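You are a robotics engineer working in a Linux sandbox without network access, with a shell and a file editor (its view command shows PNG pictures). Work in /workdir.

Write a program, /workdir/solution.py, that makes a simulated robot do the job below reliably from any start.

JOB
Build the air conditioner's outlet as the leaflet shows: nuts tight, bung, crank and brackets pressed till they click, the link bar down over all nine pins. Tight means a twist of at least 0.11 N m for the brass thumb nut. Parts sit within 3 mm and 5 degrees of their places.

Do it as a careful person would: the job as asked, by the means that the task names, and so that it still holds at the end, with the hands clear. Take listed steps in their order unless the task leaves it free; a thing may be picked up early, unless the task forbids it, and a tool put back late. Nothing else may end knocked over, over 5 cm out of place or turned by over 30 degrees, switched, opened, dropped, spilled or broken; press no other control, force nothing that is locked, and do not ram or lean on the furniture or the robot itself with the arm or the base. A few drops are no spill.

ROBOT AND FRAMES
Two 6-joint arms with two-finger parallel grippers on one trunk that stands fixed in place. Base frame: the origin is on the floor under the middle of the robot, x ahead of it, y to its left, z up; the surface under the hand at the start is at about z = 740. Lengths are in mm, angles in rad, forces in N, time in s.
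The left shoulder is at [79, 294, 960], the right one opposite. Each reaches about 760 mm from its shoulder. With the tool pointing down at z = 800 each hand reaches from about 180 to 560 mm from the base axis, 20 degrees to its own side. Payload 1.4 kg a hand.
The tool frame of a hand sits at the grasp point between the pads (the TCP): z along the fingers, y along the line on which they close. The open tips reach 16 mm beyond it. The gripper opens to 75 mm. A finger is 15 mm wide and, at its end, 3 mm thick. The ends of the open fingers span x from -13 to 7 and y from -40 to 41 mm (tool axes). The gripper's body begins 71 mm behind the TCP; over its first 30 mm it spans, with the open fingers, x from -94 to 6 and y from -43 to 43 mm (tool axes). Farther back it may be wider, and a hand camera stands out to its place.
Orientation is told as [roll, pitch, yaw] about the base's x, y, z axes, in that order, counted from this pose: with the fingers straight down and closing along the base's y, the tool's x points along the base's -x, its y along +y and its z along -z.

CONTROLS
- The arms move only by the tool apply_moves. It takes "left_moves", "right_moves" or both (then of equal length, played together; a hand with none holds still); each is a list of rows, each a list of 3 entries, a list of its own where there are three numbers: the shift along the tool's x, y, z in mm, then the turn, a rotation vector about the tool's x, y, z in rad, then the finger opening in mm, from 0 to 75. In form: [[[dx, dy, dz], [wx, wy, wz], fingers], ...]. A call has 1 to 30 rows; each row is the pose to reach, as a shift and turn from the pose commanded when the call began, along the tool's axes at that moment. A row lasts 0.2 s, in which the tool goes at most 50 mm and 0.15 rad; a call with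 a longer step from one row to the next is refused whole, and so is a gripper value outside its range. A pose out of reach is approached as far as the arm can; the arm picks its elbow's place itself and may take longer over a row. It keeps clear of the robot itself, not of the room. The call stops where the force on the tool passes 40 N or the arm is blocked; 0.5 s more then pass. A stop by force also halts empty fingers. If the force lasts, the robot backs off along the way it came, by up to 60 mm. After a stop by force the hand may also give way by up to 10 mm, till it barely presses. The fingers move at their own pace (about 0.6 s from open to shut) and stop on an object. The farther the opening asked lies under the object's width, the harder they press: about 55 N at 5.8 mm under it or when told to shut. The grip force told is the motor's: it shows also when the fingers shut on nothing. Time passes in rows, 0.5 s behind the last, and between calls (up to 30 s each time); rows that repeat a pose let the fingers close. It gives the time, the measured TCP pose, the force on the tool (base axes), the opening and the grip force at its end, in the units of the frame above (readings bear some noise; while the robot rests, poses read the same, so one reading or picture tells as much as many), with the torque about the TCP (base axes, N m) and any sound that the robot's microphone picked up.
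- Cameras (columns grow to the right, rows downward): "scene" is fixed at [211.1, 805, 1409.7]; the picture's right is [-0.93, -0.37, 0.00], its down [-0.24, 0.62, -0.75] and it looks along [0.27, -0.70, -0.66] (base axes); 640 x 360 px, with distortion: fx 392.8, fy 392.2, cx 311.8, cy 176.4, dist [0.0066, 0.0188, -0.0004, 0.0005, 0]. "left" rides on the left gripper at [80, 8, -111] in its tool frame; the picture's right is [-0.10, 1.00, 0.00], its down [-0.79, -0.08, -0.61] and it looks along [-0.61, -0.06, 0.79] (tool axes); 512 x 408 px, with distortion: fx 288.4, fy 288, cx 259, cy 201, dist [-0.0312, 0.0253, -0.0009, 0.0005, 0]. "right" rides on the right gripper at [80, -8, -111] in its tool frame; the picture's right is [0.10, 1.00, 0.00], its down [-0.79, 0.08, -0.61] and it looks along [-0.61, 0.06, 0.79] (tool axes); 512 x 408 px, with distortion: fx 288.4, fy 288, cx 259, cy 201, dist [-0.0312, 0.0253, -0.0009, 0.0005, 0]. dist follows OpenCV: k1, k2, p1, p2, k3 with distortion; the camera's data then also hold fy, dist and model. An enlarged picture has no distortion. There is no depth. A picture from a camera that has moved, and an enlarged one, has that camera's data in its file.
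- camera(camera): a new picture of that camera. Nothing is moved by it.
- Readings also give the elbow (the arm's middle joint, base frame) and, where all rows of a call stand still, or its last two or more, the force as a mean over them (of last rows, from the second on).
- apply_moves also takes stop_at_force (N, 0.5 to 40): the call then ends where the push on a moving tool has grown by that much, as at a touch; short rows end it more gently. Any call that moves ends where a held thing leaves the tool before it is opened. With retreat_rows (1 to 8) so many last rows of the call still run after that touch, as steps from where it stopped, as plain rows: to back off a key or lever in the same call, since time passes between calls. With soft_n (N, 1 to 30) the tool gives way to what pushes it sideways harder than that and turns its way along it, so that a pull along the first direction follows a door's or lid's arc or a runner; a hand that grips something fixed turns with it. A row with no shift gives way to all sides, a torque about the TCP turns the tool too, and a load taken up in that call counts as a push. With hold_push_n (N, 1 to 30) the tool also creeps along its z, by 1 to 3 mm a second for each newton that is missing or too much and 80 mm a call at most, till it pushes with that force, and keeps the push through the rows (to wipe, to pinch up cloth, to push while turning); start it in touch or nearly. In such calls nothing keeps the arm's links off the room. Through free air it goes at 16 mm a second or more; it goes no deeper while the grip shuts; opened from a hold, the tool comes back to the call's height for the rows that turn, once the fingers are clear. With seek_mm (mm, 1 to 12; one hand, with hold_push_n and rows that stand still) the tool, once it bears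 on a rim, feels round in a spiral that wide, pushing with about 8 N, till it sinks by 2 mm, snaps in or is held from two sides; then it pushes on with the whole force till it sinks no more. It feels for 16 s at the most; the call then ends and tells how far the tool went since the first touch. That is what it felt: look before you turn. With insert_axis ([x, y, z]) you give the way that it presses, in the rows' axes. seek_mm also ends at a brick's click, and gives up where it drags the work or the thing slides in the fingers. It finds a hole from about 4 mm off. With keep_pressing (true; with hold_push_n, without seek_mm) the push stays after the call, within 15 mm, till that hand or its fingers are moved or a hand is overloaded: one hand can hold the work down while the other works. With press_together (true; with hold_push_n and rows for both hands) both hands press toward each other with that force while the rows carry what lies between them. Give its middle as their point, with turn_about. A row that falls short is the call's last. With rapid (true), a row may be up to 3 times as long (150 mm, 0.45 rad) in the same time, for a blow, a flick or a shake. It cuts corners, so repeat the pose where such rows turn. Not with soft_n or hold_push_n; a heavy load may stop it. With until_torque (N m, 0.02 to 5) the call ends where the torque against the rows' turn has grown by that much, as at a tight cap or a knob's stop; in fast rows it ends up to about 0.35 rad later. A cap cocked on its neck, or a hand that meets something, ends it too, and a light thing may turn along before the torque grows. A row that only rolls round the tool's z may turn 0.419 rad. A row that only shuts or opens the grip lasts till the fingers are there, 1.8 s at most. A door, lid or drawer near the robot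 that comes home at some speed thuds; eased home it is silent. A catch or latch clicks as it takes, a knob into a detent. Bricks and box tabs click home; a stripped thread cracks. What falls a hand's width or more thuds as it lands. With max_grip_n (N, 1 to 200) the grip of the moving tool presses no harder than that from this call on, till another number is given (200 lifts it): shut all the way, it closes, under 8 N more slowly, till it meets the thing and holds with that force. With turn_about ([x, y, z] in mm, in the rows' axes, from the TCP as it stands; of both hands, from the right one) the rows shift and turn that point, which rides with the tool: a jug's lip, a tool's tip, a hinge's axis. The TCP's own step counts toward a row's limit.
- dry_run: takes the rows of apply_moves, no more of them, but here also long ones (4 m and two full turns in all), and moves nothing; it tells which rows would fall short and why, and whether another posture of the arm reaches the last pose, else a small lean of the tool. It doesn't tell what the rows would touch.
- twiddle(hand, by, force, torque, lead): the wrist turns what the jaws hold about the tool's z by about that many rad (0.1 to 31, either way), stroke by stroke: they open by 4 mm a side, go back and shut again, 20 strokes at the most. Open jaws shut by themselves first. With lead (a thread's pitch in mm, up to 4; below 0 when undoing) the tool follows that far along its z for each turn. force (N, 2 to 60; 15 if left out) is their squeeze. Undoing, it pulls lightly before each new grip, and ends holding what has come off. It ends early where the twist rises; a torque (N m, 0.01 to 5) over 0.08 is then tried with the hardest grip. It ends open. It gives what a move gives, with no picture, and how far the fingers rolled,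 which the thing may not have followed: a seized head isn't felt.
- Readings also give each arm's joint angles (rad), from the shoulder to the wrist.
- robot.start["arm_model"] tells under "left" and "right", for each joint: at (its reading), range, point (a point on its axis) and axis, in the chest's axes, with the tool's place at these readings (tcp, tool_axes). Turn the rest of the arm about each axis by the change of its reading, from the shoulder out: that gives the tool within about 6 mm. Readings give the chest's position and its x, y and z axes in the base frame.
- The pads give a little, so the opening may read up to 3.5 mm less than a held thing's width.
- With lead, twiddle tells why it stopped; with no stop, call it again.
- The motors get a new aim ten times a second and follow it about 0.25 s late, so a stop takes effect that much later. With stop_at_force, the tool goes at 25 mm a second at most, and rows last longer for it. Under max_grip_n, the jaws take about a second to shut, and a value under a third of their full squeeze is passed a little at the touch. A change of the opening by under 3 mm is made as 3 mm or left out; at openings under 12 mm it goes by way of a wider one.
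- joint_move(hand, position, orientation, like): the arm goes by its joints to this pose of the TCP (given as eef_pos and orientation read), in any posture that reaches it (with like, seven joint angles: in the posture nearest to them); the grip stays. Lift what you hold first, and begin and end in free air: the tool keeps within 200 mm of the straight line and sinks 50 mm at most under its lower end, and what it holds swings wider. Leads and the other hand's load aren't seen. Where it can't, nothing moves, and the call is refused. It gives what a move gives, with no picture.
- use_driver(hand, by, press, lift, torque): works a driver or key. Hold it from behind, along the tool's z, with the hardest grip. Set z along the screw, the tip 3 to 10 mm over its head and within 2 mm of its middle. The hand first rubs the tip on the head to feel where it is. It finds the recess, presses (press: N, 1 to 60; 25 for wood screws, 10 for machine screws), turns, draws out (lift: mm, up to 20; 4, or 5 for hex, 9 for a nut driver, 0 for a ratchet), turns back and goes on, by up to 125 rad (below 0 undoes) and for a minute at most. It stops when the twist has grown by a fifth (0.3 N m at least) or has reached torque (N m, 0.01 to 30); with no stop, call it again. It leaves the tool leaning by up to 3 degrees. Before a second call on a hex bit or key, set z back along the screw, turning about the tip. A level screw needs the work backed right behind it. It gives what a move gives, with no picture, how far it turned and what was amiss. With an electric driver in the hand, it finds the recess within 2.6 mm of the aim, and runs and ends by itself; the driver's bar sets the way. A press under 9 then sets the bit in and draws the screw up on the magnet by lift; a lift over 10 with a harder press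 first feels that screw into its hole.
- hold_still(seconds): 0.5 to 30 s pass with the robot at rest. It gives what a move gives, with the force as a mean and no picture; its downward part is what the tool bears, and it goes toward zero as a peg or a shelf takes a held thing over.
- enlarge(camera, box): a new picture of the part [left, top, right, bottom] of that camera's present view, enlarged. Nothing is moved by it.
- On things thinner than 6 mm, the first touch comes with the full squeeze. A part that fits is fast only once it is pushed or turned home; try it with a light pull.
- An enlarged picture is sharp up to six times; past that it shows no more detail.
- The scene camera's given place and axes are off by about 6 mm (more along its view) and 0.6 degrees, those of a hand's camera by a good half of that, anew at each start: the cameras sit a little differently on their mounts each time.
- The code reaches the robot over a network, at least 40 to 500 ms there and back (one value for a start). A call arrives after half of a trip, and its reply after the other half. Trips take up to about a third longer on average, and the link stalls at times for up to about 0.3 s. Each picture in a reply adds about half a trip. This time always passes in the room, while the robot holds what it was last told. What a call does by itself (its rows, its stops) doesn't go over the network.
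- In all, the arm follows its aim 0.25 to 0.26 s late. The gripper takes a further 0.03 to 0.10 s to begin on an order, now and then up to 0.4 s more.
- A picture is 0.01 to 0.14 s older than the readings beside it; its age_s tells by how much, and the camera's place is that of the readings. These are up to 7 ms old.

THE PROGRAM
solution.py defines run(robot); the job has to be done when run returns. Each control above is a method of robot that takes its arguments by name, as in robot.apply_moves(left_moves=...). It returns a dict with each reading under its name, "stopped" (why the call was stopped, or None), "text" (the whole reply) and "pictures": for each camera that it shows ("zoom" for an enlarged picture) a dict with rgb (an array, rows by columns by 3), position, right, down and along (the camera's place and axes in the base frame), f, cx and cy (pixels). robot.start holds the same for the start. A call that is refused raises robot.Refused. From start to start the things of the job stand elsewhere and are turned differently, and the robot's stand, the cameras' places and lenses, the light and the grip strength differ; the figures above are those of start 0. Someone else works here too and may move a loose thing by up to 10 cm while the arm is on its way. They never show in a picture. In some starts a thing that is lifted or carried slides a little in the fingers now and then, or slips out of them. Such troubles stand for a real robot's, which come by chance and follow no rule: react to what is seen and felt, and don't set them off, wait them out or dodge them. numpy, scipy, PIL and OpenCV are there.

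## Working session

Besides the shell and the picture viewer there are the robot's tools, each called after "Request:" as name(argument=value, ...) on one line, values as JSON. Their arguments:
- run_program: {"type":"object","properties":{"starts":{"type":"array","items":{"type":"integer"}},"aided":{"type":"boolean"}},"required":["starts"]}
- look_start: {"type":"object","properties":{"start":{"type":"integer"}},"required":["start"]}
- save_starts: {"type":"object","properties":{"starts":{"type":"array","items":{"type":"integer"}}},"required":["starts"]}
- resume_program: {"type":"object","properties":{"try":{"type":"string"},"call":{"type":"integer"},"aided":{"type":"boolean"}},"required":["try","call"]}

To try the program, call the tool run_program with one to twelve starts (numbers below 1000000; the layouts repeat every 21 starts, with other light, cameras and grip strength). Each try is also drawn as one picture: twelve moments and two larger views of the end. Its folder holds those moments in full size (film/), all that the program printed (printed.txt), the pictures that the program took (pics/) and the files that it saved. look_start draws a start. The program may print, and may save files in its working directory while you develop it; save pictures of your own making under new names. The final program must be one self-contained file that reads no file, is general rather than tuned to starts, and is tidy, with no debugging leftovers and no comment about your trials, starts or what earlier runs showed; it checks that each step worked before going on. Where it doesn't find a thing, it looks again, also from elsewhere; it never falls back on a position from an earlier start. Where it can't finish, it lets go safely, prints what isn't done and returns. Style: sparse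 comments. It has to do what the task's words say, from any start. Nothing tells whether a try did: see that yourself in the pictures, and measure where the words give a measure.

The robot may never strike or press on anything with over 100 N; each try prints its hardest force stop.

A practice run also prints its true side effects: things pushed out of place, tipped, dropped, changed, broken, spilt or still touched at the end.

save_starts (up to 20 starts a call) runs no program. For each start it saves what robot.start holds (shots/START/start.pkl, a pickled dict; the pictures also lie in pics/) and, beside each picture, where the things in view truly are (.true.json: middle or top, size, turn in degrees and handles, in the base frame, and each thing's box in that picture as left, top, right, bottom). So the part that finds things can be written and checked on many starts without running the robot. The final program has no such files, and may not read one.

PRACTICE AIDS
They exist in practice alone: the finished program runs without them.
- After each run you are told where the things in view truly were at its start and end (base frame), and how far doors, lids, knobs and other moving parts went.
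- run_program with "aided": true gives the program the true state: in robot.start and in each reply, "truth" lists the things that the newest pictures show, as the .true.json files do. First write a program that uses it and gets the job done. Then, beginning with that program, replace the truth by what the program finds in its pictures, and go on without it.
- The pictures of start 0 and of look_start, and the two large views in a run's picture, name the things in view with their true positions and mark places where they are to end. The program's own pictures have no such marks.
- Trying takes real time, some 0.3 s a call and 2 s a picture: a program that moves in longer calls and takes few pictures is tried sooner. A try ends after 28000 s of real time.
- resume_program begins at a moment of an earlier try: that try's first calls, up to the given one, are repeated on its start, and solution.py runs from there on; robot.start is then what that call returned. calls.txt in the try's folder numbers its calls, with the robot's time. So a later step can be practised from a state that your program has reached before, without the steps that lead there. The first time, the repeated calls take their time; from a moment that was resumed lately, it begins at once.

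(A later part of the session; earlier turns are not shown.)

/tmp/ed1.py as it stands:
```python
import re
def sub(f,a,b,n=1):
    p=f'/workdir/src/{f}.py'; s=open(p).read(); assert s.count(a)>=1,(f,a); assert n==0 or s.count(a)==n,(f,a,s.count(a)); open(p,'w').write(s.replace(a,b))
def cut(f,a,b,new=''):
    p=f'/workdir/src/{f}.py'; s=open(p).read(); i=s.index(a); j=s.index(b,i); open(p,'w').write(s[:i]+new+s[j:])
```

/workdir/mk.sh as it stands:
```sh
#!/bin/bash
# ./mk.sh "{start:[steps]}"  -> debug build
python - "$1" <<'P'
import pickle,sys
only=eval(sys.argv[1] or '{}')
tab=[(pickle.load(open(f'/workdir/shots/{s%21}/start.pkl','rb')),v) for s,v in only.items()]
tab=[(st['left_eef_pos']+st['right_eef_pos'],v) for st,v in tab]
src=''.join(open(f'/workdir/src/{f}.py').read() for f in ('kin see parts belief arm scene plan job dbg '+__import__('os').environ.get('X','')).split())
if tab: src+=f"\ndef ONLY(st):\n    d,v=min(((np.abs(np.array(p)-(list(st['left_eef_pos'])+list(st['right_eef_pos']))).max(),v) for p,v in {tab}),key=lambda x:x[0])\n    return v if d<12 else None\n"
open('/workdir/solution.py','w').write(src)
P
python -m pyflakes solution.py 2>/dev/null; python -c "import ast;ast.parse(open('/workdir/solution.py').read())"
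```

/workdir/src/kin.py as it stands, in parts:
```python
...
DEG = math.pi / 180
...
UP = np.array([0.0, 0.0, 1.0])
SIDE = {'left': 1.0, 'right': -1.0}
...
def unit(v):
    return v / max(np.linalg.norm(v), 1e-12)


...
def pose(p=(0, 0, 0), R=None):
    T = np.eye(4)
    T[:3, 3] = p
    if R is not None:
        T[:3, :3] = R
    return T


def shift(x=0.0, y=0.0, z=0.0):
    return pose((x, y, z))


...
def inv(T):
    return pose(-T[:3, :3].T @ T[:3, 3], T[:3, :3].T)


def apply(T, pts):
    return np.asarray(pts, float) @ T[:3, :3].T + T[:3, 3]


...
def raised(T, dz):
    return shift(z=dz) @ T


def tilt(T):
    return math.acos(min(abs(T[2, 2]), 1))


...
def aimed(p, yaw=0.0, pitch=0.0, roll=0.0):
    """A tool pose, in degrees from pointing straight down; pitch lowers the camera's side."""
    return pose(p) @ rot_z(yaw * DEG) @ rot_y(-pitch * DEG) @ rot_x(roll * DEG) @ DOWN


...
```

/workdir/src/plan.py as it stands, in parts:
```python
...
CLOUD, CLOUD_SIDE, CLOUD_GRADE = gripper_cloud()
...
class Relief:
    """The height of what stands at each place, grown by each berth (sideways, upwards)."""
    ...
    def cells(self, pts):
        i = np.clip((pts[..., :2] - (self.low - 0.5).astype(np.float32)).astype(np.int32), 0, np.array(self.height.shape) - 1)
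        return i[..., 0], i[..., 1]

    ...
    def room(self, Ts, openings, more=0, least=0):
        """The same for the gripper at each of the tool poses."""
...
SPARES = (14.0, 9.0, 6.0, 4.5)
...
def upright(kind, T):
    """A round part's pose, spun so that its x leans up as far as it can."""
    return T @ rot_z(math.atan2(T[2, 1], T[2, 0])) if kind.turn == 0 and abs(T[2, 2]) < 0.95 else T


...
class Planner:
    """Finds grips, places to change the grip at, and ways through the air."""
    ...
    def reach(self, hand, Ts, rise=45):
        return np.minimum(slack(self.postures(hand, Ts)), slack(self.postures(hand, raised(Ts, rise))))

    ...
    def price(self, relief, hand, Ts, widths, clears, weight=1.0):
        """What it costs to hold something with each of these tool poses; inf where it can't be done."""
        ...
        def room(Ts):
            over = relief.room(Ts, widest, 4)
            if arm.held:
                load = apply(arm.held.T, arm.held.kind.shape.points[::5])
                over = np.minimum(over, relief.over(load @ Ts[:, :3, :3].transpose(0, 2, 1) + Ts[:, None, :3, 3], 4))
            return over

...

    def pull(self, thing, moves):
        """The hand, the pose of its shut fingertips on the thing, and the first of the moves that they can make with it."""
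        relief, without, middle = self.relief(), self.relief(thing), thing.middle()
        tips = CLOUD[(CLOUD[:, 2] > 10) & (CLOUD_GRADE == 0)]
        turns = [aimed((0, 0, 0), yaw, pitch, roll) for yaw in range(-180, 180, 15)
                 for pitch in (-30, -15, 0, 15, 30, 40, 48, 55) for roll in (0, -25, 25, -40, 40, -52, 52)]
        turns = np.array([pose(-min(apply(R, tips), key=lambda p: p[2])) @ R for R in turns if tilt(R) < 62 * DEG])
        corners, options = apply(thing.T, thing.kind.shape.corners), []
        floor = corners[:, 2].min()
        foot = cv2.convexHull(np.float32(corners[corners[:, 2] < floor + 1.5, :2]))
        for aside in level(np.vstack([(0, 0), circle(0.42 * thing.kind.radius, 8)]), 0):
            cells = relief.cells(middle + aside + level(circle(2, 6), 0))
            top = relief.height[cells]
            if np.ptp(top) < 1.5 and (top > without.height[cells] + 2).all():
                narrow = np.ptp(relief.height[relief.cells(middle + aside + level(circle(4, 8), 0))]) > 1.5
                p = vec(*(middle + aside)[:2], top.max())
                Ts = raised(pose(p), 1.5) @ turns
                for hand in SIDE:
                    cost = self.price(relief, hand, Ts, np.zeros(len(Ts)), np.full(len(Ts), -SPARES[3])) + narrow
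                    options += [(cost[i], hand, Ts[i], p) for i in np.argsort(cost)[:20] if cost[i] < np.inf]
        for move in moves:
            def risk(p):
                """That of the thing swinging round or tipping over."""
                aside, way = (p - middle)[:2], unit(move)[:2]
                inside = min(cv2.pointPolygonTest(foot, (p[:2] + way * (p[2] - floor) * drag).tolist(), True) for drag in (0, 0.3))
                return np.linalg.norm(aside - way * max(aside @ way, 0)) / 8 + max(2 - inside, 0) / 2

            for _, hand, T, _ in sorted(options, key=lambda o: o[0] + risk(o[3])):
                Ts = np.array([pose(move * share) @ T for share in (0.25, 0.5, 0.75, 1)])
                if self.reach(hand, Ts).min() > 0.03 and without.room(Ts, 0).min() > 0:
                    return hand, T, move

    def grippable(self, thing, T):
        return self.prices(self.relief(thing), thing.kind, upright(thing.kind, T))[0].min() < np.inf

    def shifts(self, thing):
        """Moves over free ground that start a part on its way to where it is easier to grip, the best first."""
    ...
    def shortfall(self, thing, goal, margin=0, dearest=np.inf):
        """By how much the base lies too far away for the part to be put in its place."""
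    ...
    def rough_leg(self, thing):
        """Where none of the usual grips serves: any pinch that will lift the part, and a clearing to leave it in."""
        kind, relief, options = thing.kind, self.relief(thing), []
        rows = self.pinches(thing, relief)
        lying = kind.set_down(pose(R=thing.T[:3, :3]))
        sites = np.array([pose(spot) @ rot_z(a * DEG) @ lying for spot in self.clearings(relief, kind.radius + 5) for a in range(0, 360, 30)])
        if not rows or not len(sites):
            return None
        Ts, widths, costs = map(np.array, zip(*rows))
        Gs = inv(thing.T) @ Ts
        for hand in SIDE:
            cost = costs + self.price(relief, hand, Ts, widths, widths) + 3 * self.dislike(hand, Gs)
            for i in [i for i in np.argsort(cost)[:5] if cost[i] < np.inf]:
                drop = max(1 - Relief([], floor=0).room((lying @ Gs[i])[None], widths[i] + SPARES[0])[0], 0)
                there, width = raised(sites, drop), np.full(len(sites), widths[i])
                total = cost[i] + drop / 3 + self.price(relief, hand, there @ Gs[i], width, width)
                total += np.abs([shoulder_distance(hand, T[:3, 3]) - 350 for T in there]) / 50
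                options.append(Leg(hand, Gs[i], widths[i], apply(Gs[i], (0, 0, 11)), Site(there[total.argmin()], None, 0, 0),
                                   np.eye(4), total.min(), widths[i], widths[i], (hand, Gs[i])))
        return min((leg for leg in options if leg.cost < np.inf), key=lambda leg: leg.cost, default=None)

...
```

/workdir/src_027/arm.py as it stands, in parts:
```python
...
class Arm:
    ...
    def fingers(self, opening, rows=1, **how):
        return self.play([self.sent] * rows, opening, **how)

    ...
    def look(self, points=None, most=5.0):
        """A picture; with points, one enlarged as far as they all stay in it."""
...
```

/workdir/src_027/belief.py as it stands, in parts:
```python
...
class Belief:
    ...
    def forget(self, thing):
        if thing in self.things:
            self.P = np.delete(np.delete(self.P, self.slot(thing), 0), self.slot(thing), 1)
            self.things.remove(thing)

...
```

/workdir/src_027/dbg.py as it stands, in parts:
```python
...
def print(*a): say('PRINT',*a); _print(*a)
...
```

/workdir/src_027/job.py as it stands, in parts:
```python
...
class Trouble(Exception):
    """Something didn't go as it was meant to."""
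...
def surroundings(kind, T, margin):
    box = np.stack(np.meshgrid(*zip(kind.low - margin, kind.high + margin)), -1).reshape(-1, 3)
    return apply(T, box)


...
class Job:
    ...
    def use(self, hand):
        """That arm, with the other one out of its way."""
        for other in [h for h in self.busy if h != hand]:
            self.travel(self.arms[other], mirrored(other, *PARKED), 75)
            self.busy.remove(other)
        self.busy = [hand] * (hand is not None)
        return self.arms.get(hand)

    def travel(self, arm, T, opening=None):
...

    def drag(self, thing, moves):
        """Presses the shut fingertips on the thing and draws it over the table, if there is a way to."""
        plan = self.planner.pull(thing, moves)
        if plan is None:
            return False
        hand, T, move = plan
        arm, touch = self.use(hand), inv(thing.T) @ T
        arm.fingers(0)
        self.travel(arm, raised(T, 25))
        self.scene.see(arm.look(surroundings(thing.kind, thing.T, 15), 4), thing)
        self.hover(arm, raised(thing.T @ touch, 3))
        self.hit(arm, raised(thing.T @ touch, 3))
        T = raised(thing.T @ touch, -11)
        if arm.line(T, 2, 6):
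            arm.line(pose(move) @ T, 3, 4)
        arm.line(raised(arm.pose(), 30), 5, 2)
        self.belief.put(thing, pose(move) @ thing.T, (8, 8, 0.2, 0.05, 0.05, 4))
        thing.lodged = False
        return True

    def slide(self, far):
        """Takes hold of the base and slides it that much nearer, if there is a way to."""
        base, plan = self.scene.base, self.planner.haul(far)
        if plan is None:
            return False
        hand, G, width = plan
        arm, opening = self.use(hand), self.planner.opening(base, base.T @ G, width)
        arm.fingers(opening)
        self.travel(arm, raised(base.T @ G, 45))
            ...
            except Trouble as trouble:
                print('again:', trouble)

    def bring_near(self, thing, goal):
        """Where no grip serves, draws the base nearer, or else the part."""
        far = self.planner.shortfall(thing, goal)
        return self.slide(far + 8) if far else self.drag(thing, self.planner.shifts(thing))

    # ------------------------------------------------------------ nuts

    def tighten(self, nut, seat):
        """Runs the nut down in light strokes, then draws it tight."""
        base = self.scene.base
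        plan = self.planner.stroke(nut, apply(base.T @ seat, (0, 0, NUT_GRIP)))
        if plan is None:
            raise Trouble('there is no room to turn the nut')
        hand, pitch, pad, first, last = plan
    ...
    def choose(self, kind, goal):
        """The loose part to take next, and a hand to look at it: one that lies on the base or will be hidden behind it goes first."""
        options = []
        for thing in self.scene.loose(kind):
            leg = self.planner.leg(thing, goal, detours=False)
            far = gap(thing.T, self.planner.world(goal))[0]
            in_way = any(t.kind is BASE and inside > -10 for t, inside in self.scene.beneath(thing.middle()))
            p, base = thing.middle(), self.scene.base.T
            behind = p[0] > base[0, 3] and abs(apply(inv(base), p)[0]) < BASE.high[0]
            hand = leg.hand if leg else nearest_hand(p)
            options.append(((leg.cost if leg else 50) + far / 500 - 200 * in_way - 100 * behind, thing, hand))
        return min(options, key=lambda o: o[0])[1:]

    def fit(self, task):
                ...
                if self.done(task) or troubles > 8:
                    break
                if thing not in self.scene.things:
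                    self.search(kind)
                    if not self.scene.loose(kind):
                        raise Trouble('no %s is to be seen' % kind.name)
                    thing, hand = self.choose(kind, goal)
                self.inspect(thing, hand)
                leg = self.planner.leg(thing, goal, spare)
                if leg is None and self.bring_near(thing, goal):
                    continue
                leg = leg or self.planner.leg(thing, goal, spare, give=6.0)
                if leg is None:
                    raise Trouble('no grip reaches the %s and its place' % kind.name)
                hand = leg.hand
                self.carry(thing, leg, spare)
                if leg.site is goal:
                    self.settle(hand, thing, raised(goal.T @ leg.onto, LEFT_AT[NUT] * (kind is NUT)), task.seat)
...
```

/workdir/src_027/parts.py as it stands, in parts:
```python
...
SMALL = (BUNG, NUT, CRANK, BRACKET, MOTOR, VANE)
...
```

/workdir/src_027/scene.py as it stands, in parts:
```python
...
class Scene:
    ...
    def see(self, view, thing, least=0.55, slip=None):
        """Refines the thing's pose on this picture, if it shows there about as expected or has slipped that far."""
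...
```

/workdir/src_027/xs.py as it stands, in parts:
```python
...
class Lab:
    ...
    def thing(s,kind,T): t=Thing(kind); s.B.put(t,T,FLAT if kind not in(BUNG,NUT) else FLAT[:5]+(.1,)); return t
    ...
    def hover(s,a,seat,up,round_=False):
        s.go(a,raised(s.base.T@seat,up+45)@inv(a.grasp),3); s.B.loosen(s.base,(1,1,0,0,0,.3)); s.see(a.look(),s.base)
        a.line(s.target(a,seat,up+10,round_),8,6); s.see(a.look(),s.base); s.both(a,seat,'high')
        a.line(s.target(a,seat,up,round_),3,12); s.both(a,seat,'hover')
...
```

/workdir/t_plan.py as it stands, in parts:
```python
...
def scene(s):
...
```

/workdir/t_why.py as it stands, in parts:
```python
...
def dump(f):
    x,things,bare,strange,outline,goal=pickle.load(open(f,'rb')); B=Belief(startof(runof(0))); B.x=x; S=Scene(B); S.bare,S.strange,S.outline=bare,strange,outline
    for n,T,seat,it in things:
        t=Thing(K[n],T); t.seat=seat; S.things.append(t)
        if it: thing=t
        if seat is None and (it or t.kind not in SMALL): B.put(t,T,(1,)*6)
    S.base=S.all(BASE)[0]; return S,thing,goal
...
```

```bash
cd /workdir; python - <<'P'
exec(open('/tmp/ed1.py').read())
cut('plan','''    def pull(self, thing, moves):''','''    def grippable(''','''    def pull(self, thing, moves):
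        """The hand, the pose of its shut fingertips behind an edge of the thing, and the first of the moves that they can make with it."""
        relief, without, middle = self.relief(), self.relief(thing), thing.middle()
        tips = CLOUD[(CLOUD[:, 2] > 10) & (CLOUD_GRADE == 0)]
        turns = [aimed((0, 0, 0), yaw, pitch, roll) for yaw in range(-180, 180, 15)
                 for pitch in (-30, -15, 0, 15, 30, 40, 48, 55) for roll in (0, -25, 25, -40, 40, -52, 52)]
        turns = np.array([pose(-min(apply(R, tips), key=lambda p: p[2])) @ R for R in turns if tilt(R) < 62 * DEG])
        nothing = np.zeros(len(turns))
        for move in moves[:12]:
            way, options = unit(move), []
            for aside in (0, -4, 4, -8, 8, -12, 12):
                line = middle + np.cross(UP, way) * aside + way * np.arange(-45, 20)[:, None]
                top = relief.height[relief.cells(line)]
                ours = top > without.height[relief.cells(line)] + 2
                for i in np.flatnonzero(ours[3:] & (top[3:] > top[2:-1] + 2)) + 3:
                    for back, depth in ((3, 1), (5, 2.5), (7, 3), (5, 6), (11, 5)):
                        Ts = shift(*(line[i] - way * back)[:2], top[i] - depth) @ turns
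                        for hand in SIDE:
                            cost = self.price(relief, hand, Ts, nothing, nothing - SPARES[3]) + abs(aside) / 4 + 6 / depth
                            options += [(cost[k], hand, Ts[k], move + way * back) for k in np.argsort(cost)[:6] if cost[k] < np.inf]
            for _, hand, T, stroke in sorted(options, key=lambda o: o[0]):
                Ts = np.array([pose(stroke * share) @ T for share in (0.25, 0.5, 0.75, 1)])
                if self.reach(hand, Ts).min() > 0.03 and without.room(Ts, 0).min() > 0:
                    return hand, T, stroke

''')
cut('job','''    def drag(self, thing, moves):''','''    def slide(self, far):''','''    def drag(self, thing):
        """Hooks the shut fingertips behind the thing and draws it over the table, if there is a way to."""
        plan = self.planner.pull(thing, self.planner.shifts(thing))
        if plan is None:
            return False
        hand, T, stroke = plan
        arm, touch = self.use(hand), inv(thing.T) @ T
        arm.fingers(0)
        self.travel(arm, raised(T, 25))
        for rise in (10, 0):
            self.scene.see(arm.look(surroundings(thing.kind, thing.T, 15), 4), thing)
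            self.hover(arm, raised(thing.T @ touch, rise))
        T = raised(thing.T @ touch, -5)
        if arm.line(T, 2, 4):
            arm.line(pose(stroke) @ T, 3, 4)
        arm.line(raised(arm.pose(), 30), 5, 2)
        self.lost[thing.kind].append(thing.middle() + stroke / 2)
        self.scene.forget(thing)
        return True

''')
cut('job','''    def bring_near(self, thing, goal):''','''    # ------------------------------------------------------------ nuts''','''    def way_out(self, thing, goal, spare_seats):
        """Where no usual grip serves: the leg of a rougher one, or None once the base or the part has been drawn nearer."""
        far = self.planner.shortfall(thing, goal)
        if far and self.slide(far + 8):
            return None
        leg = thing.kind in SMALL and self.planner.rough_leg(thing)
        if not leg and self.drag(thing):
            return None
        leg = leg or self.planner.leg(thing, goal, spare_seats, give=6.0)
        if leg is None:
            raise Trouble('no grip reaches the %s and its place' % thing.kind.name)
        return leg

''')
cut('job','''                leg = self.planner.leg(thing, goal, spare)
                if leg is None and''','''                hand = leg.hand
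''','''                leg = self.planner.leg(thing, goal, spare) or self.way_out(thing, goal, spare)
                if leg is None:
                    continue
''')
P
cat > t_w.py <<'P'
from t_why import *
def one(f):
    S,t,g=dump('runs/'+f+'.pkl'); P=Planner(S); P.grips=GR.get; T=upright(t.kind,t.T); t0=time.time()
    m=P.shifts(t); r=P.pull(t,m)
    tip=r and min(apply(r[1],CLOUD[CLOUD[:,2]>10]),key=lambda p:p[2])
    return f'{f} {t.kind.name} {t.middle().round()} {len(m)} moves {time.time()-t0:.0f}s '+('NONE' if r is None else '%s t%.0f tip %s local %s %s'%(r[0],tilt(r[1]),(tip-t.middle()).round(),apply(inv(t.T),tip).round(),r[2].round()))
if __name__=='__main__':
    from multiprocessing import Pool
    cv2.setNumThreads(1)
    for r in Pool(2).imap(one,'025_start7/nogrip1002 025_start7/nogrip865 025_start7/nogrip943 026_start45/nogrip1097 026_start45/nogrip1149 026_start59/nogrip415 026_start62/nogrip971 027_start3/nogrip110 027_start0/nogrip85 025_start4/nogrip1162 026_start45/nogrip1458 026_start57/nogrip997'.split()): print(r,flush=True)
P
timeout 570 python t_w.py
```

```text
025_start7/nogrip1002 vane [663. -32. 745.] 4 moves 1s right t48 tip [ 0. 37.  3.] local [ 4. 11. -1.] [ -0. -61.   0.]
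025_start7/nogrip865 vane [659.   6. 747.] 4 moves 2s right t54 tip [ 4. 36.  7.] local [-1.  4. -3.] [ -0. -61.   0.]
025_start7/nogrip943 vane [658. -10. 747.] 4 moves 1s right t48 tip [ 0. 36.  7.] local [-1.  6. -3.] [ -0. -61.   0.]
026_start45/nogrip1097 bracket [ 779. -377.  746.] 13 moves 2s right t52 tip [ 1. 25.  1.] local [  1. -19.  34.] [-31. -53.   0.]
026_start45/nogrip1149 bracket [ 754. -394.  746.] 12 moves 1s right t54 tip [  6. -17.   5.] local [ 5. 18. 12.] [-72.  41.   0.]
026_start59/nogrip415 nut [717. -82. 747.] 15 moves 1s right t48 tip [11. -8.  3.] local [11. -8. 10.] [-55.   0.   0.]
026_start62/nogrip971 vane [660. 306. 748.] 7 moves 1s left t42 tip [  0. -33.   1.] local [  2. -31.  19.] [ 0. 57.  0.]
027_start3/nogrip110 bracket [ 780. -382.  746.] 12 moves 2s right t52 tip [ 1. 25.  1.] local [  1. -19.  33.] [-31. -53.   0.]
027_start0/nogrip85 vane [757. 226. 746.] 14 moves 1s left t48 tip [-8. -4.  7.] local [ 5.  1. 24.] [-91.   0.   0.]
025_start4/nogrip1162 louvre [418. -75. 764.] 30 moves 27s right t15 tip [32.  0. -7.] local [ -3. -32.  -4.] [-36.   0.   0.]
026_start45/nogrip1458 louvre [515. -34. 771.] 36 moves 20s right t25 tip [40. -4. -8.] local [  2. -39.  -4.] [-36.   0.   0.]
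026_start57/nogrip997 link bar [370.  94. 764.] 29 moves 6s left t0 tip [ 12. -22.  -5.] local [21. 13. -0.] [-18.  31.   0.]
```

```bash
cd /workdir; python - <<'P'
exec(open('/tmp/ed1.py').read())
sub('plan',"drop = max(1 - Relief([], floor=0).room((lying @ Gs[i])[None], widths[i] + SPARES[0])[0], 0)","drop = max(1 - bare.room((lying @ Gs[i])[None], widths[i] + SPARES[0])[0], 0)")
sub('plan',"        Gs = inv(thing.T) @ Ts\n","        Gs, bare = inv(thing.T) @ Ts, Relief([], floor=0)\n")
P
(timeout 400 python mock.py 3 "[7]" > /tmp/m2.txt 2>&1 &  timeout 400 python mock.py 19 "[0,4]" 3 > /tmp/m1.txt 2>&1; wait); cat /tmp/m2.txt /tmp/m1.txt | sort | uniq -c | sort -rn | head -20;  grep 'pull\|carry\|FITTED\|Error\|search' /tmp/mock3/out.txt | head -12 | cut -c1-150; grep 'pull\|carry\|FITTED\|Error\|MOCK' /tmp/mock19/out.txt | head -30 | cut -c1-150
```

```text
     12 not done: vane
      5 again: the bung has slipped out of the fingers
      4 not done: nut
      4 again: the bracket does not go in
      3 not done: bracket
      3 again: the bung does not go in
      2 not done: motor
      2 not done: louvre
      2 not done: link bar
      2 not done: crank
      2 not done: bung
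      2 again: the vane is not where it seemed to be
      2 again: the base does not lie as it did
      1 again: the vane does not lie as it did
      1 again: the bung does not lie as it did
      1 again: the bracket is not where it seemed to be
      1 SKIPPED bung
      1 SKIPPED bracket
 101 c64  pull bracket 13 ('right', '[ 774.5 -392.8  762.6] y90 t58', array([-42.5,  73.6,   0. ]))
 124 c75  search bracket
 130 c81  pull bracket 12 ('right', '[ 772.2 -396.7  758.2] y90 t58', array([-30.5,  52.8,   0. ]))
 151 c91  search bracket
 157 c97  pull bracket 12 ('right', '[ 772.2 -396.7  758.3] y90 t58', array([-30.5,  52.8,   0. ]))
 178 c107  search bracket
 186 c113  pull bracket 12 ('right', '[ 772.2 -396.7  758.3] y90 t58', array([-30.5,  52.8,   0. ]))
 206 c123  search bracket
 213 c129  pull bracket 12 ('right', '[ 772.2 -396.8  758.3] y90 t58', array([-30.5,  52.8,   0. ]))
 233 c139  search bracket
 240 c145  pull bracket 12 ('right', '[ 772.2 -396.8  758.3] y90 t58', array([-30.5,  52.8,   0. ]))
 260 c155  search bracket
  82 c54  carry bung right w11.9 cost2.7 from [ 492.9 -257.5  772.2] y80 t15 to [347.2 -56.7 775.9] y-70 t15 table
  97 c65 MOCK slide
  97 c65 MOCK drop
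 107 c72  carry bung right w19.5 cost1.9 from [ 431.5 -141.7  759.7] y180 t15 to [ 433.3 -258.8  774.6] y90 t15 table
 137 c94  carry bung right w17.0 cost14.2 from [ 435.8 -245.6  773.9] y-113 t30 to [294.8 307.1 775.7] y-120 t60 table
 170 c116  carry bung left w17.0 cost5.7 from [299.9 319.2 782.1] y90 t20 to [558.5  56.7 772.7] y169 t20 base
 194 c129 MOCK drop
 205 c136  carry bung left w20.7 cost4.2 from [580.8  50.2 761.9] y120 t30 to [338.5  72.4 768.9] y-180 t30 table
 217 c146 MOCK slide
 233 c158  carry bung left w17.0 cost15.4 from [343.3  85.5 766.9] y121 t52 to [300.  327.3 777.4] y-90 t40 table
 269 c181  carry bung left w17.0 cost6.5 from [300.3 313.  782.1] y105 t10 to [561.5  59.2 772.7] y-86 t10 base
 281 c190 MOCK slide
 283 c192 MOCK slide
 283 c192 MOCK slide
 341 c231 MOCK slide
 341 c231 MOCK slide
 362 c244  carry bung left w17.0 cost6.4 from [297.3 318.9 782.1] y135 t20 to [557.9  56.4 772.6] y169 t20 base
 374 c254 MOCK slide
 374 c254 MOCK drop
 385 c261  carry bung left w21.8 cost2.7 from [577.5  51.2 764.6] y120 t30 to [338.5  77.  768. ] y180 t30 table
 414 c283  carry bung left w17.0 cost17.2 from [351.1  86.3 768.1] y58 t45 to [300.  325.8 778.9] y-90 t35 table
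 428 c294 MOCK slide
 452 c307  carry bung left w17.0 cost13.8 from [299.  315.8 778.2] y168 t11 to [298.4 320.8 777.9] y108 t11 table
 463 c317 MOCK drop
 477 c324  carry bung left w17.0 cost13.5 from [295.9 341.3 772.4] y-89 t40 to [554.8  61.7 771.9] y139 t50 base
 553 c375 MOCK slide
 577 c389  carry bung left w17.0 cost14.3 from [295.9 341.3 772. ] y-89 t41 to [555.7  62.  771.8] y139 t50 base
 654 c440 MOCK drop
 655 c441 MOCK moved bung [564.6 -18.5 752.7]
 661 c447  carry bung right w20.2 cost2.8 from [559.3  -9.  764.7] y-150 t30 to [ 432.8 -258.5  775.5] y90 t30 table
```

```bash
cd /workdir; ./mk.sh ""; rm -rf src_028; cp -r src src_028
```

```text
(no output)
```

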